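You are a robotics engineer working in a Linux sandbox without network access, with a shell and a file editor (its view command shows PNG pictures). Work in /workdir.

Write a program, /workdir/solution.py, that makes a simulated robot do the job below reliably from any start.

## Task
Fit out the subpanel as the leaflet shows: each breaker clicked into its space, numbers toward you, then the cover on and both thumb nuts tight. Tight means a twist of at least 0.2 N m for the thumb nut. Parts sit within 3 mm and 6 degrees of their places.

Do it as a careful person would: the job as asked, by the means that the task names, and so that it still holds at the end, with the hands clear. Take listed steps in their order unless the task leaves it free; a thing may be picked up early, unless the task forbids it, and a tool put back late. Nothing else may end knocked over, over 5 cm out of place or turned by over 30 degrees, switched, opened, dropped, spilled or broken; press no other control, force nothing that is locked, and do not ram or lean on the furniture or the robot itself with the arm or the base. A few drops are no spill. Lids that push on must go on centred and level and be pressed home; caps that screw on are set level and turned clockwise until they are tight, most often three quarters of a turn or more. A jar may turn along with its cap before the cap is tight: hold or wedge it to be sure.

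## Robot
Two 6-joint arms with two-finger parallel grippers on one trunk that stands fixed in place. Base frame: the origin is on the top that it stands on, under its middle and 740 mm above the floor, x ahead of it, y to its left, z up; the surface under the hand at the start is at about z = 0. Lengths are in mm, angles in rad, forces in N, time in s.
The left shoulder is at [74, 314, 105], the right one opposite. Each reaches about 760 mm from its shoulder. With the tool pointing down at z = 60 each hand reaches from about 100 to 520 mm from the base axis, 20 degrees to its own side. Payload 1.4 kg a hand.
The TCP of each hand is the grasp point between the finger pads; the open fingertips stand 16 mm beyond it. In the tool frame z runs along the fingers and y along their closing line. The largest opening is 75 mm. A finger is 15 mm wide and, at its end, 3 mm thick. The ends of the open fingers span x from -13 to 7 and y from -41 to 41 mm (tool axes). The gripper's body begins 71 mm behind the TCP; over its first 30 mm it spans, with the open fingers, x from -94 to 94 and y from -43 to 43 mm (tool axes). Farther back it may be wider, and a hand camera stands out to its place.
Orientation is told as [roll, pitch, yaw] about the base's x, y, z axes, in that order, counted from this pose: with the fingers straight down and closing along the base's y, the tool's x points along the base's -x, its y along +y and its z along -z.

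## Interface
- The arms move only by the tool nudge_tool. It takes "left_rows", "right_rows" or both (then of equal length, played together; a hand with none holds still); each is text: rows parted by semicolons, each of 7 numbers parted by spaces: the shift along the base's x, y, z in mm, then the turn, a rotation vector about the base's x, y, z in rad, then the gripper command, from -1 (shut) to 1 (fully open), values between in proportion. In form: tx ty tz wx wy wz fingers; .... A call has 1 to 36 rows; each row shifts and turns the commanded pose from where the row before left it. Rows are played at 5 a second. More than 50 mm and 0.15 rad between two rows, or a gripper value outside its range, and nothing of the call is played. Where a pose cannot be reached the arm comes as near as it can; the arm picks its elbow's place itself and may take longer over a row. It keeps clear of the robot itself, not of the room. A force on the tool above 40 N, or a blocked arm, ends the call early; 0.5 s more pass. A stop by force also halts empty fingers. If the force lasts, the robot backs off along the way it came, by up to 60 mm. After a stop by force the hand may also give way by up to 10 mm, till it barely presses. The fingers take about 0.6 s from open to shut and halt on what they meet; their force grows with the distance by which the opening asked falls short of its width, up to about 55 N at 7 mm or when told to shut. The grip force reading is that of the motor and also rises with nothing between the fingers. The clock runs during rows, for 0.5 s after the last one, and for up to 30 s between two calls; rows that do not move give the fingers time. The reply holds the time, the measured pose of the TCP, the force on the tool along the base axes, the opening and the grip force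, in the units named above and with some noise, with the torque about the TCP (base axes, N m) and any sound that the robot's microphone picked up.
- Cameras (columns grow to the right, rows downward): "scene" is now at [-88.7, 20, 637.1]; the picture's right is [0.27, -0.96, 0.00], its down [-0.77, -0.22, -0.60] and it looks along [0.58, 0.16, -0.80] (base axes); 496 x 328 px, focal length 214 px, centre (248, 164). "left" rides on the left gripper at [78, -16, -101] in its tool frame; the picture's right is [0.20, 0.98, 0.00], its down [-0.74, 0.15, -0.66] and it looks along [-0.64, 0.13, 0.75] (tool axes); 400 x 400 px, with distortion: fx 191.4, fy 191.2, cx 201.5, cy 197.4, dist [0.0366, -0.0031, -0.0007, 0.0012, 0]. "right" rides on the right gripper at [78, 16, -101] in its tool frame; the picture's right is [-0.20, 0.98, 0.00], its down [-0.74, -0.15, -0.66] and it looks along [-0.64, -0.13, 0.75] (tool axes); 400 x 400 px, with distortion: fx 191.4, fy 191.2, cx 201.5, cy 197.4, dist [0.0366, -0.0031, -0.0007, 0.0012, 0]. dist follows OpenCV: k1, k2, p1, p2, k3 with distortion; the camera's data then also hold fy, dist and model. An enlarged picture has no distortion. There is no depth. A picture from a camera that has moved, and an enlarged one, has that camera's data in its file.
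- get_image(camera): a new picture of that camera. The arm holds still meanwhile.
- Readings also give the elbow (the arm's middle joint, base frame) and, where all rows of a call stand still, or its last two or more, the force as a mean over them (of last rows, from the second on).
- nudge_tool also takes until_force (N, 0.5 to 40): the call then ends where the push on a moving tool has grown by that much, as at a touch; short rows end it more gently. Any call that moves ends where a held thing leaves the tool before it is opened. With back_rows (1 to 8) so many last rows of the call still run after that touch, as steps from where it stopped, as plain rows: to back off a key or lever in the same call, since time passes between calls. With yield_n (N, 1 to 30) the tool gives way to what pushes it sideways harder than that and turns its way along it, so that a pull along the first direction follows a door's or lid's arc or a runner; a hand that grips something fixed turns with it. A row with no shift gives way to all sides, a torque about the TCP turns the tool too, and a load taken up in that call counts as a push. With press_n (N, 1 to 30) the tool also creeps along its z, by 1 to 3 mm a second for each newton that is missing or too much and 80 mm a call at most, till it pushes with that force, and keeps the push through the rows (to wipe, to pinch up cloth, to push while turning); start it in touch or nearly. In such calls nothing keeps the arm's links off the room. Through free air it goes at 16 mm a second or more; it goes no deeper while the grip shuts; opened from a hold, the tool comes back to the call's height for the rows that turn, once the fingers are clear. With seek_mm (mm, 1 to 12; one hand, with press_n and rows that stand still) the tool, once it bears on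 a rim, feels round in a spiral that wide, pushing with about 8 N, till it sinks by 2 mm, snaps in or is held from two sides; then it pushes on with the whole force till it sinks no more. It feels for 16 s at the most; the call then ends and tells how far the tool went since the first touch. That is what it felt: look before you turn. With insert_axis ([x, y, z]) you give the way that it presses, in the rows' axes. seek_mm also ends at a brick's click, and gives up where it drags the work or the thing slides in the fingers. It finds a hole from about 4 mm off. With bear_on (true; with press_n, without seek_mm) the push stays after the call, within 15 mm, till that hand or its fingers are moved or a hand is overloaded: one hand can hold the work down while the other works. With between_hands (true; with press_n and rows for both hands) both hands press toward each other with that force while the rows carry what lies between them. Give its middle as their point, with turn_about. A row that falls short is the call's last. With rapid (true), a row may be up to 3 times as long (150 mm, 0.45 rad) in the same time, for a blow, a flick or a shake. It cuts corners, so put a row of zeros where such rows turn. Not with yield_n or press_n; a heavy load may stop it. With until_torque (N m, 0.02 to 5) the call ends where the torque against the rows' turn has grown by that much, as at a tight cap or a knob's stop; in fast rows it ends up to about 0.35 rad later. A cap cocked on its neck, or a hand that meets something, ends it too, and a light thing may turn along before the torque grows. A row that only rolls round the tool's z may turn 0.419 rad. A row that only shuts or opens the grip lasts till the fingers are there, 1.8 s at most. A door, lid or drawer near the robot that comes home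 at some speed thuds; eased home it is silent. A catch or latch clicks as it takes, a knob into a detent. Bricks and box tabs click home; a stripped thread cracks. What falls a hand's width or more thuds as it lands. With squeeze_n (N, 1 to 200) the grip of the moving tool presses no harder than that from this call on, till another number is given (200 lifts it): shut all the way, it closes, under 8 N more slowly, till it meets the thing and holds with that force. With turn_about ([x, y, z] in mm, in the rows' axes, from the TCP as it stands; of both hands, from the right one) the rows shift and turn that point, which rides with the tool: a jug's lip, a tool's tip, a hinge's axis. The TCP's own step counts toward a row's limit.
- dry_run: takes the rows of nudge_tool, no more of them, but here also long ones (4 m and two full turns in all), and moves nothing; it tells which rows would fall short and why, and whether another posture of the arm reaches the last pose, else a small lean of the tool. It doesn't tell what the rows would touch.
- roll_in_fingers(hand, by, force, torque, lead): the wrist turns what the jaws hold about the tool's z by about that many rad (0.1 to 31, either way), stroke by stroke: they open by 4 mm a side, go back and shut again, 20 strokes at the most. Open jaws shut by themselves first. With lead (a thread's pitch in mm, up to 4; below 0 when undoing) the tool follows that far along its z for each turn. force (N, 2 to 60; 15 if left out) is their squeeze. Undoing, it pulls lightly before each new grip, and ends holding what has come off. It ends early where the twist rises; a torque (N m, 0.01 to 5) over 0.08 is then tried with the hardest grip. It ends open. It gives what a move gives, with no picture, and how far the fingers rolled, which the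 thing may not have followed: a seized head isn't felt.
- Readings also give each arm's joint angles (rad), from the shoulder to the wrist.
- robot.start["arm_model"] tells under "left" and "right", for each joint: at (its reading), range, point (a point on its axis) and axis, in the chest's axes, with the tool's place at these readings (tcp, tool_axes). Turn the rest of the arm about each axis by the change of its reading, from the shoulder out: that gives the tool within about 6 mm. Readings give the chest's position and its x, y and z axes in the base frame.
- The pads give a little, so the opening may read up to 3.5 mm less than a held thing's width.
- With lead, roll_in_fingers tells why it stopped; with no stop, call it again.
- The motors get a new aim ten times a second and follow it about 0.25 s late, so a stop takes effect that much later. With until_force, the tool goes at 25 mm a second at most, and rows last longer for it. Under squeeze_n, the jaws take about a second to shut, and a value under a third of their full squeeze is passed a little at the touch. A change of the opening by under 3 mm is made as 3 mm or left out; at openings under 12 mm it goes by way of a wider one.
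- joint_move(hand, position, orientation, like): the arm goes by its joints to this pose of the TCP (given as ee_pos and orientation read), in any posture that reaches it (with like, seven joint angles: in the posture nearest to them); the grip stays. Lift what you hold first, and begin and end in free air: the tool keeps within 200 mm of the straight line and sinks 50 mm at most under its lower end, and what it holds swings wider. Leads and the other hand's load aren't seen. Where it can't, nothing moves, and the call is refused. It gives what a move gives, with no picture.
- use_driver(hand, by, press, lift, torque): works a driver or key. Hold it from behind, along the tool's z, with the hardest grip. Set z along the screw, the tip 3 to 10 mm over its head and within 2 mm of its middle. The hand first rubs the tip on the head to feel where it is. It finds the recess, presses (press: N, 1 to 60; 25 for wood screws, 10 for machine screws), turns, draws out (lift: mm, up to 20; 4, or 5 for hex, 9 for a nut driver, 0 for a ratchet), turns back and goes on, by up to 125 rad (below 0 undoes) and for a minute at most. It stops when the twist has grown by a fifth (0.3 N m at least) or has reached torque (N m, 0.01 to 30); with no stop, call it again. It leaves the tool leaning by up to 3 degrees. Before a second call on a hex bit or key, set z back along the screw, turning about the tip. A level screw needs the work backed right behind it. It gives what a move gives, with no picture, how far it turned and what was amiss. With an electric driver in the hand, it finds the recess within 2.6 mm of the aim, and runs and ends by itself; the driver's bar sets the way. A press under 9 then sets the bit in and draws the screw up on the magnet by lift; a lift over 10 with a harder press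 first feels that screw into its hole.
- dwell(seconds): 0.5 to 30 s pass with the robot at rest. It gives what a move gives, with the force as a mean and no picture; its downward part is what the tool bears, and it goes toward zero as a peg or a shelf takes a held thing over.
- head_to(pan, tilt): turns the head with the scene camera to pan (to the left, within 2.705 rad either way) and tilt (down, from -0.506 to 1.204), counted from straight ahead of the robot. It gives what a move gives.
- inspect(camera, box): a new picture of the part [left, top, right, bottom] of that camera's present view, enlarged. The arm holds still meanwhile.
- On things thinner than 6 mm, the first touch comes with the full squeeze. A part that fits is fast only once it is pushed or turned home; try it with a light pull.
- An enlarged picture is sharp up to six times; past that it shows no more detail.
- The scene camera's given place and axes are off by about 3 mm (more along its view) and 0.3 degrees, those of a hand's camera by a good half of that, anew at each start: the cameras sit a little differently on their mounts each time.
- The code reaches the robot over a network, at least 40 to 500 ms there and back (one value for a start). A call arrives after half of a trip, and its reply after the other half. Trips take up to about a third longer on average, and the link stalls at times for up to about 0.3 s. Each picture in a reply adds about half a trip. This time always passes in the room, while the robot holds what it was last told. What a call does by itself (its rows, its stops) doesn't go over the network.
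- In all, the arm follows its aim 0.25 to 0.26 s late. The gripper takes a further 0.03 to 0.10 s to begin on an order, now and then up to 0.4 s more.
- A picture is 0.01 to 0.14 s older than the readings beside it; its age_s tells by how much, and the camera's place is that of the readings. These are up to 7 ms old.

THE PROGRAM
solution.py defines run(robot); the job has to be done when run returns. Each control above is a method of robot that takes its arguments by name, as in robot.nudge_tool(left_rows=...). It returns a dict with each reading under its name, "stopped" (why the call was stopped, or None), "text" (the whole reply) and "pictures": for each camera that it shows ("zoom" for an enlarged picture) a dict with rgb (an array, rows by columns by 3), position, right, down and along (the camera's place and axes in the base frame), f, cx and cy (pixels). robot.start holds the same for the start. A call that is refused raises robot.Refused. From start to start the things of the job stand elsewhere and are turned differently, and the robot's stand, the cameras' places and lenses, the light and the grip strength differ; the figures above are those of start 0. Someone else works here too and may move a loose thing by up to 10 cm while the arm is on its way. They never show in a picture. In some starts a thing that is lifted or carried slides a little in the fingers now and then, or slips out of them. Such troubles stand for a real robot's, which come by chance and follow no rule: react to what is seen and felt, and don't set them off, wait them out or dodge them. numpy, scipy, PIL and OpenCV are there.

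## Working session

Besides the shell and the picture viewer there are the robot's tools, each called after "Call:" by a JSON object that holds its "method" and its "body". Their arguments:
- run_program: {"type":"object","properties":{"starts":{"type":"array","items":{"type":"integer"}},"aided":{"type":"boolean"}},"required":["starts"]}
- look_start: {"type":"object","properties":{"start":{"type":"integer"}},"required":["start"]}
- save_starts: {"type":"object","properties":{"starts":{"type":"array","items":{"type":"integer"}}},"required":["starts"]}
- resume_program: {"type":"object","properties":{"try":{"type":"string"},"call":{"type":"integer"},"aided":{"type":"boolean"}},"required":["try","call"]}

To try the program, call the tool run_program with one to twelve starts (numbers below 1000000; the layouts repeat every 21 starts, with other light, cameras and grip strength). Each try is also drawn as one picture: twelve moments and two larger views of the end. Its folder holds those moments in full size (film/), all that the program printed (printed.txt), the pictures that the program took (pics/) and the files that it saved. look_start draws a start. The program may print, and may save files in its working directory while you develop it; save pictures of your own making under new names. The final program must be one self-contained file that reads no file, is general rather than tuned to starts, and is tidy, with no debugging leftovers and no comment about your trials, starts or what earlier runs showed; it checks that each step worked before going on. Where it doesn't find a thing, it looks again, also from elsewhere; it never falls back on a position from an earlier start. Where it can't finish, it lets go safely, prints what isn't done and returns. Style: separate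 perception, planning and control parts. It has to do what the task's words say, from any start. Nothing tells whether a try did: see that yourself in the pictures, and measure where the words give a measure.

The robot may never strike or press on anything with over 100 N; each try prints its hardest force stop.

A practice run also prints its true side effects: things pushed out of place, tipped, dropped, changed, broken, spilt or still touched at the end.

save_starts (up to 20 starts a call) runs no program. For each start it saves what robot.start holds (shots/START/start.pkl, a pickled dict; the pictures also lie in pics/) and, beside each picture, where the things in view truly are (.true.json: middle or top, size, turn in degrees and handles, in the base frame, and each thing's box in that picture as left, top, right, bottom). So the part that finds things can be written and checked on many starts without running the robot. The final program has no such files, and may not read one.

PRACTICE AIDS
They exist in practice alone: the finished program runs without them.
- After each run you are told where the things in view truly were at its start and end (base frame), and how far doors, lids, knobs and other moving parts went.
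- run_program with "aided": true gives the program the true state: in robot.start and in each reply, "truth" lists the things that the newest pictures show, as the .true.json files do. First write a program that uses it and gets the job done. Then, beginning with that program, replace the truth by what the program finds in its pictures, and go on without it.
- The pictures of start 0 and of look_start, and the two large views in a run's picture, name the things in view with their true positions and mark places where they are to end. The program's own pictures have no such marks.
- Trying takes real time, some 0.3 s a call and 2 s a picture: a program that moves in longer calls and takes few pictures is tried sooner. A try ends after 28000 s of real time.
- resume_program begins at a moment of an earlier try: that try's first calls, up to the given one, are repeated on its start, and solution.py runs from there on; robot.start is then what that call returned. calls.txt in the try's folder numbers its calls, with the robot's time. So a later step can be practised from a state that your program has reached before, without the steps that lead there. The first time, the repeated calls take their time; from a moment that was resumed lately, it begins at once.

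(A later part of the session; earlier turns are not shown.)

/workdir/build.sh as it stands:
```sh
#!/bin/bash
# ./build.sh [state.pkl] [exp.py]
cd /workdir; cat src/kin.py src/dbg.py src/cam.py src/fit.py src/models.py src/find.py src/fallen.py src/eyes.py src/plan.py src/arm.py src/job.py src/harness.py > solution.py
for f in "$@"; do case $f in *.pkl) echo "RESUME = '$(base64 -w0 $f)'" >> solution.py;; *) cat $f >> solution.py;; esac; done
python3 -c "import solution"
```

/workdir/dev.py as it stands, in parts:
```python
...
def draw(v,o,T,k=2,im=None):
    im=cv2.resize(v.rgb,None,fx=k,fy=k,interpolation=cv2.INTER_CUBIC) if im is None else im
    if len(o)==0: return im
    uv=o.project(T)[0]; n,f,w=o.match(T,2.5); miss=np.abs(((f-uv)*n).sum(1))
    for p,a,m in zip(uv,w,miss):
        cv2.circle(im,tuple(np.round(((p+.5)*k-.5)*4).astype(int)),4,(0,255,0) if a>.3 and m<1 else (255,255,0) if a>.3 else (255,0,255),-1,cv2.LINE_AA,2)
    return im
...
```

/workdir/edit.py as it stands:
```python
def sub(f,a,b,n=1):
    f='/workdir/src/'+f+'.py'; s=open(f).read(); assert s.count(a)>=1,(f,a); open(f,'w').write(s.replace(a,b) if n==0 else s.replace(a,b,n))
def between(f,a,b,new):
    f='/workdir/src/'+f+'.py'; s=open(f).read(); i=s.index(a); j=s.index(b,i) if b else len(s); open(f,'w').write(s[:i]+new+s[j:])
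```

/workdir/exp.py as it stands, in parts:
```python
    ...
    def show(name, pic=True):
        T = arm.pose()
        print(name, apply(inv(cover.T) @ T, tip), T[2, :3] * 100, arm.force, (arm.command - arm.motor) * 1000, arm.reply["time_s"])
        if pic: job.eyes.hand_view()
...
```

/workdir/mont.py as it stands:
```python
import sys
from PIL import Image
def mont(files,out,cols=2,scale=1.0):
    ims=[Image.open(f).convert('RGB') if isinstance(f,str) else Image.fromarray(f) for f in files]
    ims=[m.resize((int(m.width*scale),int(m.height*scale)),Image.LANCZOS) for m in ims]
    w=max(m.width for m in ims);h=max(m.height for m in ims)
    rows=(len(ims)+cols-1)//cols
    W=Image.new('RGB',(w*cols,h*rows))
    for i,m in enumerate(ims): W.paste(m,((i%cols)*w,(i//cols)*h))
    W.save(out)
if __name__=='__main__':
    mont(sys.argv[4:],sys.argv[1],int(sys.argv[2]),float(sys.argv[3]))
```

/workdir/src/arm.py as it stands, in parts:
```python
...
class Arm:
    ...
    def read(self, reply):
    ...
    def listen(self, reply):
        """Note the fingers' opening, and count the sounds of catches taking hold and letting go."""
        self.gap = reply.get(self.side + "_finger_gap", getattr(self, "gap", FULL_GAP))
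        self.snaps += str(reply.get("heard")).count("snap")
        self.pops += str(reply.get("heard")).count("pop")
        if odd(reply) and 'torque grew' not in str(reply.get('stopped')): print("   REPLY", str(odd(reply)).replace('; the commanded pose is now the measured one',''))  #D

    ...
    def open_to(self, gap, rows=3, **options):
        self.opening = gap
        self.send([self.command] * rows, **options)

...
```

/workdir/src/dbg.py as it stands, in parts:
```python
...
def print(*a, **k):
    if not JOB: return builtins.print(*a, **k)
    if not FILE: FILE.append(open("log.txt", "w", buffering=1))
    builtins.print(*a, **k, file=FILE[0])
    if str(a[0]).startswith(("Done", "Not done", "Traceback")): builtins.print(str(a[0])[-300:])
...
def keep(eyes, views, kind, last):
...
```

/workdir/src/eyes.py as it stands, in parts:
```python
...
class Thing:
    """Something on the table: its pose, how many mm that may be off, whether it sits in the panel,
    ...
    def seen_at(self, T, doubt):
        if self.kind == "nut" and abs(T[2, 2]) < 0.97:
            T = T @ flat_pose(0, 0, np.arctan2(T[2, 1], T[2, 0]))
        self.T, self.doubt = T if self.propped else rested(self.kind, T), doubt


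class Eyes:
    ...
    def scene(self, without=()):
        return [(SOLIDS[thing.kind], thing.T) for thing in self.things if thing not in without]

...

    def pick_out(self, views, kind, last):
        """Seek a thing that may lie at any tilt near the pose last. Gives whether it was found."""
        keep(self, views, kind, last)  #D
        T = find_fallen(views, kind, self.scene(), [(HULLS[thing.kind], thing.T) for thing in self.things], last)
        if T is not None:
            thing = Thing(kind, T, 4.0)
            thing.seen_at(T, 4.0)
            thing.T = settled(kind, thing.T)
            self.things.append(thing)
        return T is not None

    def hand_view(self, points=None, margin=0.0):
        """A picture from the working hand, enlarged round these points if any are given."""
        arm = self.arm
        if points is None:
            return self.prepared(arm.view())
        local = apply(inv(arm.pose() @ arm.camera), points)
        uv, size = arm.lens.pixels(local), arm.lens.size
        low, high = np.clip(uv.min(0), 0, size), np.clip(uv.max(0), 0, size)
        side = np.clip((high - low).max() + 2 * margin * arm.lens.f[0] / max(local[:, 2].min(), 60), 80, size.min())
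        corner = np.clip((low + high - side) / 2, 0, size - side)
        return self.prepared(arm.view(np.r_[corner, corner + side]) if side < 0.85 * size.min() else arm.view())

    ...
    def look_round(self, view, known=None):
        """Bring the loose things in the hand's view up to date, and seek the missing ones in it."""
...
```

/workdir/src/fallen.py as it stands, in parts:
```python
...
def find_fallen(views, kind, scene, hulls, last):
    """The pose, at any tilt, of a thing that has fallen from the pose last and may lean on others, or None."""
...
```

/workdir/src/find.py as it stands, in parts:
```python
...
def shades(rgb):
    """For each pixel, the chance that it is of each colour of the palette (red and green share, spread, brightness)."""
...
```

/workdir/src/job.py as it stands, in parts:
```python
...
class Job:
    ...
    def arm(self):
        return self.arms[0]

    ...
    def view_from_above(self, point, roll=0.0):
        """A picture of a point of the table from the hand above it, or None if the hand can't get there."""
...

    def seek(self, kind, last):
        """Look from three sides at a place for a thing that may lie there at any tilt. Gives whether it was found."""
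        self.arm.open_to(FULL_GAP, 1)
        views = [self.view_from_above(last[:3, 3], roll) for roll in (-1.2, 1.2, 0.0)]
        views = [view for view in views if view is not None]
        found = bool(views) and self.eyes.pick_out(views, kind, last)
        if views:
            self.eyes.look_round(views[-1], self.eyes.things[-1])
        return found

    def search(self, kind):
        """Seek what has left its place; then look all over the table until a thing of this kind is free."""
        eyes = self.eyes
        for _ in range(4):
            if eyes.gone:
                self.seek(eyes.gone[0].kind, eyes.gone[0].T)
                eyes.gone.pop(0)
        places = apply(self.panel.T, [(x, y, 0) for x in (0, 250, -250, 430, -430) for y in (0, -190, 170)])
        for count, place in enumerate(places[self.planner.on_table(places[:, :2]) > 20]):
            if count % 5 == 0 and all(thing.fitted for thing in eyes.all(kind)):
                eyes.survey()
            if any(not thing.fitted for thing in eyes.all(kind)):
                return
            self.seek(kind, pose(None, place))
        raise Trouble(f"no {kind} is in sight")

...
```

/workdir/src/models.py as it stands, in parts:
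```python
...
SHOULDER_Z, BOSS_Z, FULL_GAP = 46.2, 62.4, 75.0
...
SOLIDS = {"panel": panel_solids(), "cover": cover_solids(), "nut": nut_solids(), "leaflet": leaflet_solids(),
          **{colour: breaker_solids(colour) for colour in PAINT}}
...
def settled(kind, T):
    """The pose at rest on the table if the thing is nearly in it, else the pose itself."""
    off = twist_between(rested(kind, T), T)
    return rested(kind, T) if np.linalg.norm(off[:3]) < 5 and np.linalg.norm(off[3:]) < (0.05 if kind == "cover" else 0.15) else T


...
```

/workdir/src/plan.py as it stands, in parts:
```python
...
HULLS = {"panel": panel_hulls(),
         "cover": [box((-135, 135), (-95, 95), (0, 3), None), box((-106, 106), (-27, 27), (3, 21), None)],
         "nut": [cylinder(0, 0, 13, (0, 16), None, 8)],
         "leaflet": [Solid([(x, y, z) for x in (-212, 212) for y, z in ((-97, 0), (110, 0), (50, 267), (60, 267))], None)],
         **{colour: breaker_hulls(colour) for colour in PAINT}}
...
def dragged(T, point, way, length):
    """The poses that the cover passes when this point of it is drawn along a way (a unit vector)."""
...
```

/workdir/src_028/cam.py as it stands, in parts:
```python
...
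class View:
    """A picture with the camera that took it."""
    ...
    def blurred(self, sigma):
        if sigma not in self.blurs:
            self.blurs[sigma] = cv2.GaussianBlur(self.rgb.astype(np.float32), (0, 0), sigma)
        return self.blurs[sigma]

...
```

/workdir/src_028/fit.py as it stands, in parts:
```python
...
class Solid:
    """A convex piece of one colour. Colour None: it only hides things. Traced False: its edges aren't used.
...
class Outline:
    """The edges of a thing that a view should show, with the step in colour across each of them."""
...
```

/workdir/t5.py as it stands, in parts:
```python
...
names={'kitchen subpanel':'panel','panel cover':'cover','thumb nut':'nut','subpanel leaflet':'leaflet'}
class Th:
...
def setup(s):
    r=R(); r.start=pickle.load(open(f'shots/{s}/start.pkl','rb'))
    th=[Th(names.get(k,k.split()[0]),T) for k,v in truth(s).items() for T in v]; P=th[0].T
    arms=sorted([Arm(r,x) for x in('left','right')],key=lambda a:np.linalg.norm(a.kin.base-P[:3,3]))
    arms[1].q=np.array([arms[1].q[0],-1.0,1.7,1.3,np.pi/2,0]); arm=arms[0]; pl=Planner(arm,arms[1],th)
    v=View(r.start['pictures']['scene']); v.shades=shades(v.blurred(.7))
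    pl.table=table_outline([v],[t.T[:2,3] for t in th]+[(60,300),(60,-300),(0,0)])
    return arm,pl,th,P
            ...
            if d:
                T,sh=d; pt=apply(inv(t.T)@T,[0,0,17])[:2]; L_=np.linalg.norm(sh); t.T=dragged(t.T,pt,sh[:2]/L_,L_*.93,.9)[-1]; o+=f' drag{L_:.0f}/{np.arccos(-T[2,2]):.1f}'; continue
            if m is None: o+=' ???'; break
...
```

```bash
cd /workdir && cat > /tmp/e.py <<'EOF'
import sys; sys.path.insert(0,'/workdir')
from edit import *
between('eyes','    def pick_out','    def hand_view','''    def pick_out(self, views, kind, last):
        """Seek a thing that may lie at any tilt near the pose last. Gives the thing, or None."""
        keep(self, views, kind, last)  #D
        T = find_fallen(views, kind, self.scene(), [(HULLS[thing.kind], thing.T) for thing in self.things], last)
        if T is None:
            return None
        self.things.append(Thing(kind, settled(kind, T), 4.0))
        self.things[-1].seen_at(T, 4.0)
        return self.things[-1]

''')
between('job','    def seek(','    def search','''    def seek(self, kind, last):
        """Look from three sides at a place for a thing that may lie there at any tilt."""
        self.arm.open_to(FULL_GAP, 1)
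        views = [self.view_from_above(last[:3, 3], roll) for roll in (-1.2, 1.2, 0.0)]
        views = [view for view in views if view is not None]
        if views:
            self.eyes.look_round(self.eyes.hand_view(), self.eyes.pick_out(views, kind, last))

''')
sub('arm','''        self.gap = reply.get(self.side + "_finger_gap", getattr(self, "gap", FULL_GAP))
''','''        if self.side + "_finger_gap" not in reply: print("NO GAP", list(reply))  #D
        self.gap = reply.get(self.side + "_finger_gap", getattr(self, "gap", FULL_GAP))
''')
s=open('/workdir/t5.py').read()
s=s.replace("th=[Th(names.get(k,k.split()[0]),T) for","th=[Thing(names.get(k,k.split()[0]),T,3) for").replace("t.T=dragged(t.T,pt,sh[:2]/L_,L_*.93,.9)[-1]","t.T=dragged(t.T,pt*[1.25,0],sh[:2]/L_,L_-10)[-1]")
open('/workdir/t5.py','w').write(s)
EOF
python3 /tmp/e.py; (timeout 570 python3 t5.py 0 1 2 3 4 5 6 7 8 9 > /tmp/a.txt 2>&1 &) ; timeout 570 python3 t5.py 10 11 12 13 14 15 17 18 19 > /tmp/b.txt 2>&1; sleep 5; cat /tmp/a.txt /tmp/b.txt
```

```text
0 3s gre A0.2|red A0.2|blu A0.7 A0.1|whi A0.2|red A0.4|yel B1.0 A0.2|blu A0.5 A0.2|cov drag230/0.8 A0.4|nut A0.2|nut A0.2
1 4s gre A0.2|red A0.1|blu B0.6 A0.2|whi B0.6 A0.2|red A0.2|yel A1.0 A0.2|blu B0.6 A0.2|cov drag210/1.0 A0.7 A0.2|nut A0.2|nut A0.2
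2 4s gre A0.2 A0.2|red A-0.0|blu A0.2|whi A0.4|red A0.2|yel B1.0 A0.2|blu A1.0 A0.2|cov drag230/0.7 A0.6 A0.4|nut A0.2|nut A0.2
3 4s gre A-0.1|red A0.2|blu B0.7 A0.2|whi A0.3|red A0.2|yel A1.1 A0.2|blu A0.4|cov drag230/0.8 A0.6 A0.2|nut A0.2|nut B0.5 A0.2
4 5s gre A0.2|red A0.2|blu A0.3 A0.2|whi A0.3|red B0.9 A0.2|yel ! ???|blu B0.9 A0.2|cov drag230/0.9 drag230/0.6 A0.4|nut A0.2|nut A0.2
5 3s gre A0.2|red A0.2|blu A0.2 A0.2|whi A-0.1|red A0.2|yel B0.9 A0.2|blu A0.4|cov drag230/0.7 A0.5 A0.2|nut A0.2|nut B0.4
6 4s gre A0.3 A0.2|red A-0.1|blu A0.1|whi A0.2|red A0.4|yel B1.1s0.7 A0.2|blu A0.7 A0.2|cov drag230/0.8 drag230/0.3 A0.4|nut A0.2|nut A0.2
7 4s gre A0.2 A0.2|red A0.2|blu A0.2|whi A0.4|red A0.3|yel A0.9 A0.2|blu A1.0 A0.2|cov drag230/0.8 A0.6 A0.2|nut B0.2|nut A0.2
8 4s gre A0.2|red A0.2|blu A0.2|whi A0.5 A0.2|red A0.2|yel A0.9 A0.2|blu A0.9 A0.2|cov drag230/0.9 A0.7 A0.2|nut B0.2|nut A0.2
9 5s gre A0.2 A0.2|red A0.2|blu A0.2 A-0.0|whi B0.5 A0.2|red A0.3|yel A1.0 A0.2|blu A0.8 A0.2|cov drag230/0.9 A0.7 A0.2|nut A0.2|nut A0.2
10 5s gre A0.2 A-0.0|red A0.2|blu B-0.0 A-0.1|whi A0.2|red A0.2|yel B0.9 A0.2|blu A0.7 A0.2|cov drag150/0.5 A0.5 A0.4|nut B0.2|nut A0.2
11 4s gre A0.2|red A0.2|blu A-0.0|whi A0.6 A0.2|red A0.2|yel A0.8 A0.2|blu A1.0 A0.2|cov drag230/0.9 A0.7 A0.2|nut A0.2|nut A0.2
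12 4s gre B-0.0 A0.2|red A0.2|blu A0.2|whi A0.4|red A0.2|yel A1.0 A0.2|blu A0.7 A0.2|cov drag230/0.5 A0.5 A0.2|nut A-0.1|nut A0.2
13 3s gre A0.2|red A0.2 A0.2|blu A0.4 A0.1|whi A0.2|red A0.4|yel A0.5 A0.2|blu A0.7 A0.2|cov drag230/0.8 A0.4|nut A0.2|nut A0.2
14 4s gre A0.2|red A0.2|blu A-0.1|whi A0.3|red A0.2|yel A0.9 A0.2|blu A0.6 A0.2|cov drag130/0.5 A0.6 A0.4|nut A0.2|nut A0.2
15 6s gre A0.2|red A0.2|blu A0.2|whi A0.2|red A0.3|yel A0.8 A0.2|blu A0.8 A0.2|cov drag130/0.7 drag70/0.3 A0.7 A0.3|nut A0.2|nut A0.2
17 1s gre A0.3|red A0.2|blu A0.2|whi A0.2|red A0.2|yel A0.2|blu B1.1s0.2 A0.2|cov A-0.0|nut B0.3|nut B-0.4 B0.2
18 7s gre A0.3 A-0.1|red A0.2|blu A0.7 A0.2|whi A0.5 A0.2|red A0.2|yel B1.0 A0.2|blu A0.6 A0.2|cov drag230/0.6 drag230/0.5 A0.7 A0.2|nut A0.2|nut A0.3
19 5s gre A0.2|red A0.2|blu A0.2|whi A0.2|red B0.6 A0.2|yel blu:A0.9 B1.1s0.7 A0.3|blu A0.2|cov drag230/0.9 drag230/0.5 A0.4|nut A0.2|nut A0.2
```

```bash
cd /workdir && ./build.sh drop.py
```

```text
(no output)
```

Call:
{"method": "run_program", "body": {"starts": [0,2,16,20], "aided": true}}

```text
start 0: the program ran to its end; ended at 1575 s after 986 calls; force stops 0; side effects: sub breaker was dropped, not set down; sub cover was dropped, not set down; sub breaker was dropped, not set down; picture: runs/030_start0/film.png
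truly, at the start (base frame, mm): kitchen subpanel middle [411.0, 128.0, 45.0], turned -140.0 degrees; panel cover middle [769.0, 305.0, 11.0], turned -136.0 degrees; green double breaker middle [140.0, -14.0, 36.0], turned -157.0 degrees; red breaker middle [570.0, 318.0, 36.0], turned -173.0 degrees; blue breaker middle [118.0, -198.0, 36.0], turned -153.0 degrees; white breaker middle [466.0, 418.0, 36.0], turned -154.0 degrees; red breaker middle [243.0, 4.0, 36.0], turned -139.0 degrees; yellow breaker middle [668.0, 547.0, 36.0], turned -106.0 degrees; blue breaker middle [568.0, 510.0, 36.0], turned -159.0 degrees; thumb nut middle [274.0, -66.0, 8.0], turned -143.0 degrees; thumb nut middle [167.0, -100.0, 8.0], turned -165.0 degrees; subpanel leaflet middle [551.0, -157.0, 133.0], turned -123.0 degrees
truly, at the end (base frame, mm): kitchen subpanel middle [411.0, 128.0, 45.0], turned -140.0 degrees; panel cover middle [410.0, 128.0, 85.0], turned -140.0 degrees; green double breaker middle [470.0, 177.0, 62.0], turned -140.0 degrees; red breaker middle [382.0, 103.0, 62.0], turned -140.0 degrees; blue breaker middle [421.0, 136.0, 62.0], turned -140.0 degrees; white breaker middle [402.0, 120.0, 62.0], turned -140.0 degrees; red breaker middle [441.0, 153.0, 62.0], turned -139.0 degrees; yellow breaker middle [363.0, 87.0, 62.0], turned -140.0 degrees; blue breaker middle [344.0, 71.0, 62.0], turned -139.0 degrees; thumb nut middle [392.0, 20.0, 91.0], turned -114.0 degrees; thumb nut middle [449.0, 251.0, 91.0], turned 1.0 degrees; subpanel leaflet middle [551.0, -157.0, 133.0], turned -123.0 degrees
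solution.py:1314: RuntimeWarning: invalid value encountered in arccos
  return grip.cost + 0.6 * np.arccos(-tool[2, 2]) + 0.6 * abs(tool[2, 1]) + max(grip.T[2, 2] + 0.6, 0) - 0.12 * min(room, 5)
Done.

start 2: the program ran to its end; ended at 544 s after 333 calls; force stops 0; side effects: none; picture: runs/030_start2/film.png
truly, at the start (base frame, mm): kitchen subpanel middle [396.0, 241.0, 45.0], turned -125.0 degrees; panel cover middle [741.0, 375.0, 11.0], turned -133.0 degrees; green double breaker middle [56.0, 95.0, 36.0], turned -107.0 degrees; red breaker middle [518.0, 424.0, 36.0], turned -150.0 degrees; blue breaker middle [137.0, -6.0, 36.0], turned -145.0 degrees; white breaker middle [537.0, 530.0, 36.0], turned -158.0 degrees; red breaker middle [151.0, 150.0, 36.0], turned -103.0 degrees; yellow breaker middle [612.0, 630.0, 36.0], turned -102.0 degrees; blue breaker middle [680.0, 541.0, 36.0], turned -141.0 degrees; thumb nut middle [373.0, -25.0, 8.0], turned -117.0 degrees; thumb nut middle [243.0, 83.0, 8.0], turned -131.0 degrees; subpanel leaflet middle [573.0, -45.0, 133.0], turned -142.0 degrees
truly, at the end (base frame, mm): kitchen subpanel middle [396.0, 241.0, 45.0], turned -125.0 degrees; panel cover middle [741.0, 375.0, 11.0], turned -133.0 degrees; green double breaker middle [440.0, 303.0, 62.0], turned -126.0 degrees; red breaker middle [518.0, 424.0, 36.0], turned -150.0 degrees; blue breaker middle [403.0, 251.0, 62.0], turned -124.0 degrees; white breaker middle [374.0, 224.0, 70.0], turned -123.0 degrees; red breaker middle [418.0, 272.0, 62.0], turned -125.0 degrees; yellow breaker middle [612.0, 630.0, 36.0], turned -102.0 degrees; blue breaker middle [680.0, 541.0, 36.0], turned -141.0 degrees; thumb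 nut middle [373.0, -25.0, 8.0], turned -117.0 degrees; thumb nut middle [243.0, 83.0, 8.0], turned -131.0 degrees
solution.py:1314: RuntimeWarning: invalid value encountered in arccos
  return grip.cost + 0.6 * np.arccos(-tool[2, 2]) + 0.6 * abs(tool[2, 1]) + max(grip.T[2, 2] + 0.6, 0) - 0.12 * min(room, 5)
Not done: the white breaker in space 5, the red breaker in space 6, the yellow breaker in space 7, the blue breaker in space 8, the cover, the first thumb nut, the second thumb nut.

start 16: the simulator could not run this start; take another

start 20: the program ran to its end; ended at 1290 s after 802 calls; force stops 0; side effects: none; picture: runs/030_start20/film.png
truly, at the start (base frame, mm): kitchen subpanel middle [426.0, 127.0, 45.0], turned -146.0 degrees; panel cover middle [784.0, 257.0, 11.0], turned -150.0 degrees; green double breaker middle [84.0, 84.0, 36.0], turned -138.0 degrees; red breaker middle [560.0, 310.0, 36.0], turned -112.0 degrees; blue breaker middle [90.0, -153.0, 36.0], turned -168.0 degrees; white breaker middle [478.0, 450.0, 36.0], turned -148.0 degrees; red breaker middle [145.0, 135.0, 36.0], turned -173.0 degrees; yellow breaker middle [629.0, 585.0, 36.0], turned -165.0 degrees; blue breaker middle [684.0, 461.0, 36.0], turned -160.0 degrees; thumb nut middle [200.0, 9.0, 8.0], turned -162.0 degrees; thumb nut middle [253.0, -60.0, 8.0], turned -130.0 degrees; subpanel leaflet middle [508.0, -201.0, 133.0], turned -124.0 degrees
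truly, at the end (base frame, mm): kitchen subpanel middle [426.0, 127.0, 45.0], turned -146.0 degrees; panel cover middle [426.0, 128.0, 85.0], turned -146.0 degrees; green double breaker middle [489.0, 170.0, 62.0], turned -146.0 degrees; red breaker middle [394.0, 106.0, 62.0], turned -146.0 degrees; blue breaker middle [436.0, 134.0, 62.0], turned -146.0 degrees; white breaker middle [415.0, 120.0, 62.0], turned -145.0 degrees; red breaker middle [457.0, 149.0, 62.0], turned -146.0 degrees; yellow breaker middle [374.0, 91.0, 62.0], turned -146.0 degrees; blue breaker middle [353.0, 77.0, 62.0], turned -146.0 degrees; thumb nut middle [222.0, -137.0, 8.0], turned 142.0 degrees; thumb nut middle [253.0, -60.0, 8.0], turned -130.0 degrees; subpanel leaflet middle [508.0, -201.0, 133.0], turned -124.0 degrees
solution.py:1314: RuntimeWarning: invalid value encountered in arccos
  return grip.cost + 0.6 * np.arccos(-tool[2, 2]) + 0.6 * abs(tool[2, 1]) + max(grip.T[2, 2] + 0.6, 0) - 0.12 * min(room, 5)
Not done: the first thumb nut, the second thumb nut.
```

```bash
cd /workdir; for s in 0 2 20; do echo "## $s"; grep -n "^===\|DROP\|TRUE\|fallen\|Trouble\|^move\|NO GAP\|^drag\|hooked\|dragged\|Traceback" runs/030_start$s/log.txt | grep -v "NO GAP" | cut -c1-230 | uniq -f1 | head -130; done 2>&1 | head -150; grep -m1 "NO GAP" runs/030_start0/log.txt
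```

```text
## 0
1:=== finding the parts  t=0
21:=== the green breaker in space 1  t=21
22:move green A0.2 None 
48:=== the red breaker in space 3  t=63
49:move red A0.2 None 
75:=== the blue breaker in space 4  t=108
76:move blue A-0.4 [  80. -110.    0.] 
88:move blue A-0.0 None 
121:=== the white breaker in space 5  t=200
122:move white A0.2 None 
130:Trouble with the white breaker in space 5: it slipped out of the fingers.
131:=== the white breaker in space 5  t=222
139:TRUE 160 white last [463.6 415.7  36.3] [([469.0, 421.0, 36.0], -155.0, 0)]
140:fallen white [463.1 419.   33.3] [ -0.  -1. 100.] 254 ['0.93/103', '0.74/79', '0.92/103', '0.87/104', '0.74/79', '0.92/103', '0.74/79']
141:move white A0.2 None 
152:DROP white [481.  428.8  95.4]
153:Trouble with the white breaker in space 5: it slipped out of the fingers.
154:=== the white breaker in space 5  t=263
162:TRUE 188 white last [481.5 429.  123. ] [([428.0, 415.0, 12.0], -5.0, 90)]
163:fallen white [421.7 413.9  11.1] [-100.   -5.    1.] 258 ['0.71/108', '0.80/111', '0.80/111', '0.71/108', '0.71/108', '0.71/107']
164:move white A-1.0 [416. 422.   0.] 
176:move white A0.2 None 
202:=== the red breaker in space 6  t=361
203:move red A0.4 None 
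214:DROP red [487.9 151.2 145.5]
215:Trouble with the red breaker in space 6: it slipped out of the fingers.
216:=== the red breaker in space 6  t=387
227:TRUE 268 red last [491.7 150.8 173.9] [([628.0, 242.0, 15.0], -136.0, 90), ([441.0, 153.0, 62.0], -139.0, 0)]
228:fallen red [626.8 238.9  12. ] [100.   5.   2.] 194 ['0.67/90', '0.56/88', '0.56/88']
229:move red A-0.8 [416. 450.   0.] 
241:move red A0.2 None 
267:=== the yellow breaker in space 7  t=489
268:move yellow B1.0 [416. 450.   0.] 
273:move yellow B1.1 [416. 450.   0.] 
281:move yellow A0.2 None 
295:DROP yellow [350.7  60.1 142.9]
296:Trouble with the yellow breaker in space 7: it slipped out of the fingers.
297:=== the yellow breaker in space 7  t=555
310:TRUE 368 yellow last [350.2  58.1 144.6] [([325.0, 62.0, 65.0], -140.0, 41)]
311:fallen yellow [322.5  58.8  66.6] [-64.  14.  75.] 287 ['0.71/83', '0.67/83', '0.69/82', '0.70/83', '0.52/64', '0.49/62', '0.52/64']
312:move yellow A0.8 [192.   2.   0.] 
319:move yellow A0.6 [192.   2.   0.] 
326:move yellow A0.2 None 
353:=== the blue breaker in space 8  t=663
354:move blue A0.5 [416. 450.   0.] 
359:move blue A0.6 [416. 450.   0.] 
366:move blue A0.2 None 
377:DROP blue [432.2 455.3 132.9]
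378:Trouble with the blue breaker in space 8: it slipped out of the fingers.
379:=== the blue breaker in space 8  t=715
387:TRUE 467 blue last [425.5 452.7 133.2] [([421.0, 136.0, 62.0], -140.0, 0), ([460.0, 474.0, 12.0], 145.0, 90)]
388:fallen blue [454.1 474.2   9.6] [100.  -1.   2.] 177 ['0.79/101', '0.73/98', '0.80/100', '0.72/97', '0.73/98']
389:move blue A1.0 [416. 422.   0.] 
401:move blue A0.2 None 
412:DROP blue [383.4 179.3 143.6]
413:Trouble with the blue breaker in space 8: it slipped out of the fingers.
414:=== the blue breaker in space 8  t=796
425:TRUE 518 blue last [385.3 178.8 144.8] [([421.0, 136.0, 62.0], -140.0, 0), ([326.0, 267.0, 12.0], -100.0, 90)]
426:fallen blue [322.  264.8  12.6] [-100.    1.   -2.] 228 ['0.66/94', '0.60/92', '0.59/91', '0.66/94', '0.59/92']
427:move blue A1.0 [416. 366.   0.] 
439:move blue A0.2 None 
465:=== the cover  t=919
472:drag [-0.  -9.   3.5] [-199.2  115.     0. ] 0.9 [ 0.2 -0.8]
473:  hooked [-3.  -5.2 15. ] [0.6 0.1 3.1]
474:  dragged 232.58825904464308 [5.6 0.  3.3] 13.38315236727616
479:move cover A0.5 [416. 478.   0.] 
491:move cover A0.2 None 
500:DROP cover [416.6 481.3  25.1]
501:Trouble with the cover: it slipped out of the fingers.
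502:=== the cover  t=1024
510:TRUE 641 cover last [417.8 481.7  58.1] [([419.0, 482.0, 11.0], -140.0, 0)]
511:fallen cover [411.9 481.8   7.6] [ -0.  -3. 100.] 1094 ['0.77/328', '0.71/329']
512:move cover A0.2 None 
524:DROP cover [435.9 407.1 134.3]
525:Trouble with the cover: it slipped out of the fingers.
526:=== the cover  t=1061
534:TRUE 668 cover last [436.  406.5 134.3] [([428.0, 445.0, 11.0], -141.0, 0)]
535:fallen cover [422.4 445.    8.8] [  1.  -2. 100.] 1117 ['0.71/330', '0.60/318']
536:move cover A0.2 None 
603:Trouble with the cover: the cover doesn't go over its studs.
606:=== the cover  t=1196
607:move cover A0.2 None 
610:Trouble with the cover: the cover is no longer where it was.
611:=== the cover  t=1200
619:TRUE 764 cover last [385.9 449.3   0. ] [([445.0, 495.0, 11.0], -141.0, 0)]
620:fallen cover [439.3 494.5   7.1] [ -1.  -3. 100.] 883 ['0.74/269', '0.64/279']
621:move cover A0.2 None 
646:=== the first thumb nut  t=1262
647:move nut A0.2 None 
672:DROP nut [441.  246.7  78.6]
673:Trouble with the first thumb nut: it slipped out of the fingers.
674:=== the first thumb nut  t=1308
685:TRUE 834 nut last [438.8 246.8 104.2] [([274.0, -66.0, 8.0], -143.0, 0), ([449.0, 251.0, 91.0], 55.0, 0)]
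686:fallen nut [444.8 247.8  89.4] [  1.   0. 100.] 180 ['0.82/291', '0.82/292', '0.83/295', '0.82/284', '0.82/276', '0.58/313', '0.74/279']
687:move nut A0.2 None 
693:DROP nut [445.5 245.5 107.2]
694:Trouble with the first thumb nut: it slipped out of the fingers.
695:=== the first thumb nut  t=1356
706:TRUE 863 nut last [441.9 246.1 134.1] [([274.0, -66.0, 8.0], -143.0, 0), ([449.0, 251.0, 91.0], 55.0, 0)]
707:fallen nut [445.8 247.8  88.9] [ -3.  -1. 100.] 181 ['0.83/292', '0.83/291', '0.58/295', '0.58/297', '0.82/286', '0.59/301', '0.71/285']
708:move nut A0.2 None 
762:=== the second thumb nut  t=1476
763:move nut B0.3 None 
773:DROP nut [390.6  16.1 121.9]
774:Trouble with the second thumb nut: it slipped out of the fingers.
775:=== the second thumb nut  t=1504
786:TRUE 952 nut last [390.2  16.5 120.9] [([392.0, 20.0, 91.0], -24.0, 0), ([449.0, 251.0, 91.0], 1.0, 0)]
787:fallen nut [389.   15.7  93.5] [ -2.  -1. 100.] 182 ['0.83/268', '0.64/278', '0.83/260', '0.58/285', '0.84/264', '0.73/290', '0.73/262']
788:move nut A0.3 None 
810:=== clearing the hand  t=1572
## 2
1:=== finding the parts  t=0
21:=== the green breaker in space 1  t=20
22:move green A0.2 [276. -26.   0.] 
27:move green A0.3 [276. -26.   0.] 
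33:DROP green [137.8  51.8 104.1]
34:Trouble with the green breaker in space 1: it slipped out of the fingers.
35:=== the green breaker in space 1  t=47
43:TRUE 45 green last [139.1  49.6 129. ] [([123.0, 123.0, 25.0], 106.0, 90)]
44:fallen green [123.4 125.   26.6] [100.  -2.   2.] 218 ['0.55/70', '0.59/66', '0.52/72', '0.44/37', '0.15/56', '0.53/69', '0.54/69']
53:TRUE 56 red last [148.7 149.7   0. ] [([518.0, 424.0, 36.0], -150.0, 0), ([195.0, 241.0, 12.0], 74.0, 90)]
54:fallen red [196.9 241.7  11.2] [100.   2.  -2.] 162 ['0.49/83', '0.46/81', '0.44/81', '0.48/82', '0.50/83', '0.30/73', '0.45/80']
55:move green A-1.4 [283.5 -26.   24.7] 
63:Trouble with the green breaker in space 1: the fingers came down on something.
64:=== the green breaker in space 1  t=100
65:move green C1.6 [283.5 -26.   24.7] 
77:move green A-1.0 [304. -26.   0.] 
82:move green A-0.8 [276. -54.   0.] 
89:move green A0.2 None 
119:=== the red breaker in space 3  t=228
120:move red A-1.8 [293.8 -28.7  12. ] 
127:Trouble with the red breaker in space 3: the arm was stopped.
128:=== the red breaker in space 3  t=245
129:move red A2.0 [306.7  19.7  12. ] 
141:move red A-0.8 [304.  30.   0.] 
146:move red A-1.0 [304. -26.   0.] 
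153:move red A0.2 None 
179:=== the blue breaker in space 4  t=377
180:move blue A0.2 None 
210:=== the white breaker in space 5  t=433
211:move white A0.4 None 
218:move white A0.5 [360. 534.   0.] 
225:move white A0.2 None 
242:DROP white [393.4 236.2  47.6]
243:Trouble with the white breaker in space 5: it slipped out of the fingers.
244:=== the white breaker in space 5  t=502
255:TRUE 322 white last [392.5 236.4  72.7] [([374.0, 224.0, 70.0], -123.0, 15)]
256:fallen white [396.8 365.9  38.4] [ 32.   3. -95.] 103 ['0.26/24', '0.35/37', '0.45/24', '0.45/27', '0.27/33', '0.43/19', '0.45/25']
257:Trouble with the white breaker in space 5: the white is out of reach.
NO GAP ['stopped', 'text', 'taken', 'truth', 'pictures']
```

```bash
cd /workdir && cat > show.sh <<'EOF'
#!/bin/bash
# show.sh rundir [from-line]
tail -n +${2:-1} runs/$1/log.txt | grep "^===\|DROP\|TRUE\|fallen\|Trouble\|^move\|^drag\|hooked\|dragged\|Traceback\|gone\|Error\|REPLY.*stop\|REPLY.*reach" | cut -c1-${W:-200} | uniq
EOF
chmod +x show.sh; ./show.sh 030_start20 | grep -A60 "=== the cover" | head -60; sed -n 536,606p runs/030_start0/log.txt | grep -v "NO GAP" | cut -c1-120 | head -50
```

```text
=== the cover  t=977
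drag [50.  -9.   3.5] [-115.   199.2    0. ] 0.7000000000000001 [ 0.1 -0.6]
  hooked [45.5 -8.2 14.8] [-2.8  0.2  3.9]
  dragged 233.56392923640962 [6.9 1.2 3.2] 14.37794415027778
Trouble with the cover: the cover isn't where it was drawn to.
=== the cover  t=1011
TRUE 651 cover last [673.1 384.    0. ] [([670.0, 452.0, 11.0], -156.0, 0)]
fallen cover [645.9 439.1   8. ] [-17.  -0.  99.] 802 ['0.21/205', '0.38/142', '0.12/101', '0.15/30', '0.34/108']
move cover A0.5 [416. 450.   0.] 
Trouble with the cover: the cover is no longer where it was.
=== the cover  t=1036
TRUE 665 cover last [647.5 439.7  -2.2] [([670.0, 452.0, 11.0], -156.0, 0)]
fallen cover [673.  448.4   9. ] [ -1.  -0. 100.] 1112 ['0.61/263', '0.40/265']
drag [50.   0.   3.5] [-222.2   59.5    0. ] 0.3000000000000005 [ 0.1 -0.3]
  hooked [48.8 -0.1 11. ] [5.  1.9 1.4]
  dragged 239.4383967549513 [5.6 1.2 1.4] -2.1667626065814325
move cover A0.2 None 
=== the first thumb nut  t=1123
move nut A0.2 None 
DROP nut [191.5  11.6  41.3]
Trouble with the first thumb nut: it slipped out of the fingers.
=== the first thumb nut  t=1152
TRUE 731 nut last [190.9  13.4  68.2] [([198.0, 9.0, 8.0], -164.0, 0), ([253.0, -60.0, 8.0], -130.0, 0)]
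fallen nut [194.2   8.2  11. ] [-58. -75.  33.] 190 ['0.67/186', '0.65/195', '0.65/196', '0.69/195', '0.68/190', '0.62/193', '0.62/145']
move nut A-1.0 [172.  -54.   12.6] 
move nut A-1.2 [172.  -54.   12.6] 
move nut A-1.0 [172.  -54.   12.6] 
Trouble with the first thumb nut: the nut is no longer where it was.
=== the first thumb nut  t=1205
TRUE 764 nut last [157.8 -57.1  12.6] [([173.0, -49.0, 8.0], -143.0, 0), ([253.0, -60.0, 8.0], -130.0, 0)]
fallen nut [168.4 -49.3  10.4] [ -4.   2. 100.] 182 ['0.82/188', '0.82/196', '0.61/188', '0.62/201', '0.63/184', '0.82/196', '0.68/204']
move nut B0.2 None 
DROP nut [230.4 -21.5 141.7]
Trouble with the first thumb nut: it slipped out of the fingers.
=== the first thumb nut  t=1251
TRUE 793 nut last [231.  -21.6 141.9] [([222.0, -137.0, 8.0], 142.0, 180), ([253.0, -60.0, 8.0], -130.0, 0)]
fallen nut [ 218.7 -136.5    5.5] [-99.  16.  -6.] 154 ['0.59/97', '0.63/83', '0.59/85', '0.58/97', '0.61/93', '0.63/86', '0.64/84']
Trouble with the first thumb nut: the nut is out of reach.
=== the first thumb nut  t=1274
Trouble with the first thumb nut: the nut is out of reach.
=== the first thumb nut  t=1276
Trouble with the first thumb nut: the nut is out of reach.
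=== the first thumb nut  t=1278
Trouble with the first thumb nut: the nut is out of reach.
=== the first thumb nut  t=1281
Trouble with the first thumb nut: the nut is out of reach.
=== the first thumb nut  t=1283
Trouble with the first thumb nut: the nut is out of reach.
=== clearing the hand  t=1287
move cover A0.2 None 
look cover 0.56 346 True [ -0.  -17.7  -1.4  -0.8  -0.   -0.1]
   turned 0.36
move cover A0.2 None 
grasp cover [ 1.1 -0.1  0.2] [0.4 0.4 3. ]
lifted 52.9 [-0.2 -0.1 -5.4] lag [ -1.9 -17.  -18.1  -7.8   3.3   9.2]
in hand 0.36 486 [ 0.1 -0.6 -0.2 -0.  -0.1  0.8]
  off [ 0.7  0.7 -0.1] [-0.1  0.2  0.7]
panel 0.44 532 [-1.1 -0.  -0.2  0.3  0.1  0.3]
in hand 0.48 454 [ 0.1  0.   0.1  0.1 -0.2  0.4]
panel 0.43 564 [-0.8 -0.2 -0.2  0.3  0.   0.3]
in hand 0.51 459 [-0.1  0.1 -0.1 -0.2  0.2 -0.2]
  aligned [ 0.6  0.1 -0.3 -0.2  0.4 -0.3]
  down [ 2.7  1.3 23.   2.8  0.5 -0. ] [4.1 0.  9.4]
panel 0.48 492 [-0.2  0.1 -0.3  0.2 -0.   0. ]
in hand 0.51 477 [ 0.1  0.1  0.  -0.2 -0.4 -0.1]
panel 0.42 466 [-1.   0.1  0.2  0.4  0.3  0.1]
in hand 0.5 459 [ 0.  -0.1 -0.   0.1 -0.1 -0. ]
  aligned [ 0.1  0.2 -0.9 -0.2 -0.8 -0.3]
  down [ 1.4  0.6 22.1  2.6  0.7 -0.4] [ 3.9 -0.9  8.8]
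panel 0.46 501 [ 0.4  0.5  0.1  0.2  0.2 -0.1]
in hand 0.52 475 [ 0.2  0.1  0.  -0.2 -0.7 -0. ]
panel 0.43 512 [-0.8  0.2  0.1  0.3  0.1  0.2]
in hand 0.51 459 [ 0.1 -0.2 -0.1  0.1 -0.2 -0. ]
  aligned [ 1.3  0.7 -0.5  0.1  0.1 -0.5]
panel 0.46 464 [-0.3 -0.4  0.4 -0.   0.1  0.2]
in hand 0.5 475 [-0.  -0.2  0.   0.3 -0.1 -0.3]
  aligned [ 0.  -1.9 -0.3  0.2 -0.2 -0.3]
panel 0.43 471 [-0.2  0.  -0.4  0.2  0.1  0.1]
in hand 0.51 460 [-0.   0.2 -0.  -0.2  0.1  0.2]
  aligned [-0.2  0.3  1.2 -0.2 -0.3  0.3]
  down [-0.8  0.6 22.7  2.7  1.1 -0.1] [ 3.7 -1.2 10.2]
panel 0.43 485 [-0.2  0.1 -0.2  0.3 -0.   0.2]
in hand 0.5 460 [ 0.3 -0.   0.1 -0.1 -1.3 -0.2]
panel 0.43 491 [ 0.1  0.5 -0.3  0.4  0.1  0.1]
in hand 0.51 459 [ 0.   0.3  0.  -0.3 -0.   0.2]
  aligned [-0.1 -0.5 -0.2 -0.5 -0.1  0.2]
  down [ 0.3 -0.8 22.8  2.3  1.1 -0.2] [ 3.6 -0.4 10.6]
panel 0.43 482 [ 0.2 -0.1 -1.   0.2  0.1  0.1]
in hand 0.49 459 [ 0.4 -0.1  0.1  0.  -1.6 -0.2]
panel 0.4 498 [-0.3  0.7  0.5  0.4  0.2  0.2]
in hand 0.49 459 [-0.  -0.2 -0.   0.1 -0.2 -0.1]
  aligned [ 0.3 -0.3 -1.3 -0.  -0.2 -0.1]
  down [-0.8  0.7 22.   2.3  1.2 -0.2] [ 3.1 -1.5  9.2]
panel 0.41 475 [ 0.1 -0.   0.   0.2 -0.2  0.2]
in hand 0.46 465 [ 0.6  0.2 -0.2 -0.1 -2.6  0.2]
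panel 0.43 471 [-1.   0.5  0.2  0.4  0.2  0.2]
in hand 0.5 468 [ 0.1  0.1  0.3  0.2 -0.6 -0. ]
  aligned [ 0.5  0.3  0.7 -0.  -0.9 -0.1]
  down [ 2.2  0.5 23.1  2.6  0.4 -0.6] [ 3.1 -0.4 10.5]
```

```bash
cd /workdir && cat > t15.py <<'EOF'
from dev import *
import time
def unpack(d):
    v=View.__new__(View); v.rgb,v.T,v.f,v.centre,v.dist=d['rgb'],d['T'],d['f'],d['centre'],d['dist']; v.size=np.array(v.rgb.shape[1::-1]); v.blurs={}
    v.gain=np.clip(110/(cv2.GaussianBlur(v.rgb.max(2).astype(np.float32),(0,0),10)[...,None]+5),1,4)
    v.shades=shades(v.blurred(.7)); v.robot=[([Solid(a,c) for a,c in ss],T) for ss,T in d['robot']]
    return v
def case(f):
    d=pickle.loads(zlib.decompress(open(f,'rb').read())); d['views']=[unpack(v) for v in d['views']]; d['zooms']=[unpack(v) for v in d['zooms']]
    d['scene']=[(SOLIDS[k],T) for k,T in d['things']]; d['hulls']=[(HULLS[k],T) for k,T in d['things']]
    return d
if __name__=='__main__':
    out=[]
    for f in sys.argv[1:]:
        d=case(f); k=d['kind']; t0=time.time()
        T=find_fallen(d['views'],k,d['scene'],d['hulls'],d['last'])
        print('  ',f,'%.1fs'%(time.time()-t0),T is not None,[(t['centre'],t['tilt']) for t in d['true']])
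        T=T if T is not None else d['last']
        ims=[cv2.resize(draw(v,Outline(v,SOLIDS[k],T,d['scene']),T,1),(330,330)) for v in d['views']+d['zooms'][-1:]]
        out.append(np.hstack((ims*4)[:4]))
    Image.fromarray(np.vstack(out[:5])).save('/tmp/m.png')
EOF
python3 t15.py runs/030_start2/seek_322* runs/030_start2/seek_56* $(ls runs/030_start20/seek_*nut* | head -2)
```

```text
fallen white [396.8 365.9  38.4] [ 32.   3. -95.] 103 ['0.26/24', '0.35/37', '0.45/24', '0.45/27', '0.27/33', '0.43/19', '0.45/25']
   runs/030_start2/seek_322_white.pkl 3.9s True [([374.0, 224.0, 70.0], 15)]
fallen red [196.9 241.7  11.2] [100.   2.  -2.] 162 ['0.49/83', '0.46/81', '0.44/81', '0.48/82', '0.50/83', '0.30/73', '0.45/80']
   runs/030_start2/seek_56_red.pkl 3.8s True [([518.0, 424.0, 36.0], 0), ([195.0, 241.0, 12.0], 90)]
fallen nut [194.2   8.2  11. ] [-58. -75.  33.] 190 ['0.67/186', '0.65/195', '0.65/196', '0.69/195', '0.68/190', '0.62/193', '0.62/145']
   runs/030_start20/seek_731_nut.pkl 7.0s True [([198.0, 9.0, 8.0], 0), ([253.0, -60.0, 8.0], 0)]
fallen nut [168.4 -49.3  10.4] [ -4.   2. 100.] 182 ['0.82/188', '0.82/196', '0.61/188', '0.62/201', '0.63/184', '0.82/196', '0.68/204']
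   runs/030_start20/seek_764_nut.pkl 6.0s True [([173.0, -49.0, 8.0], 0), ([253.0, -60.0, 8.0], 0)]
```

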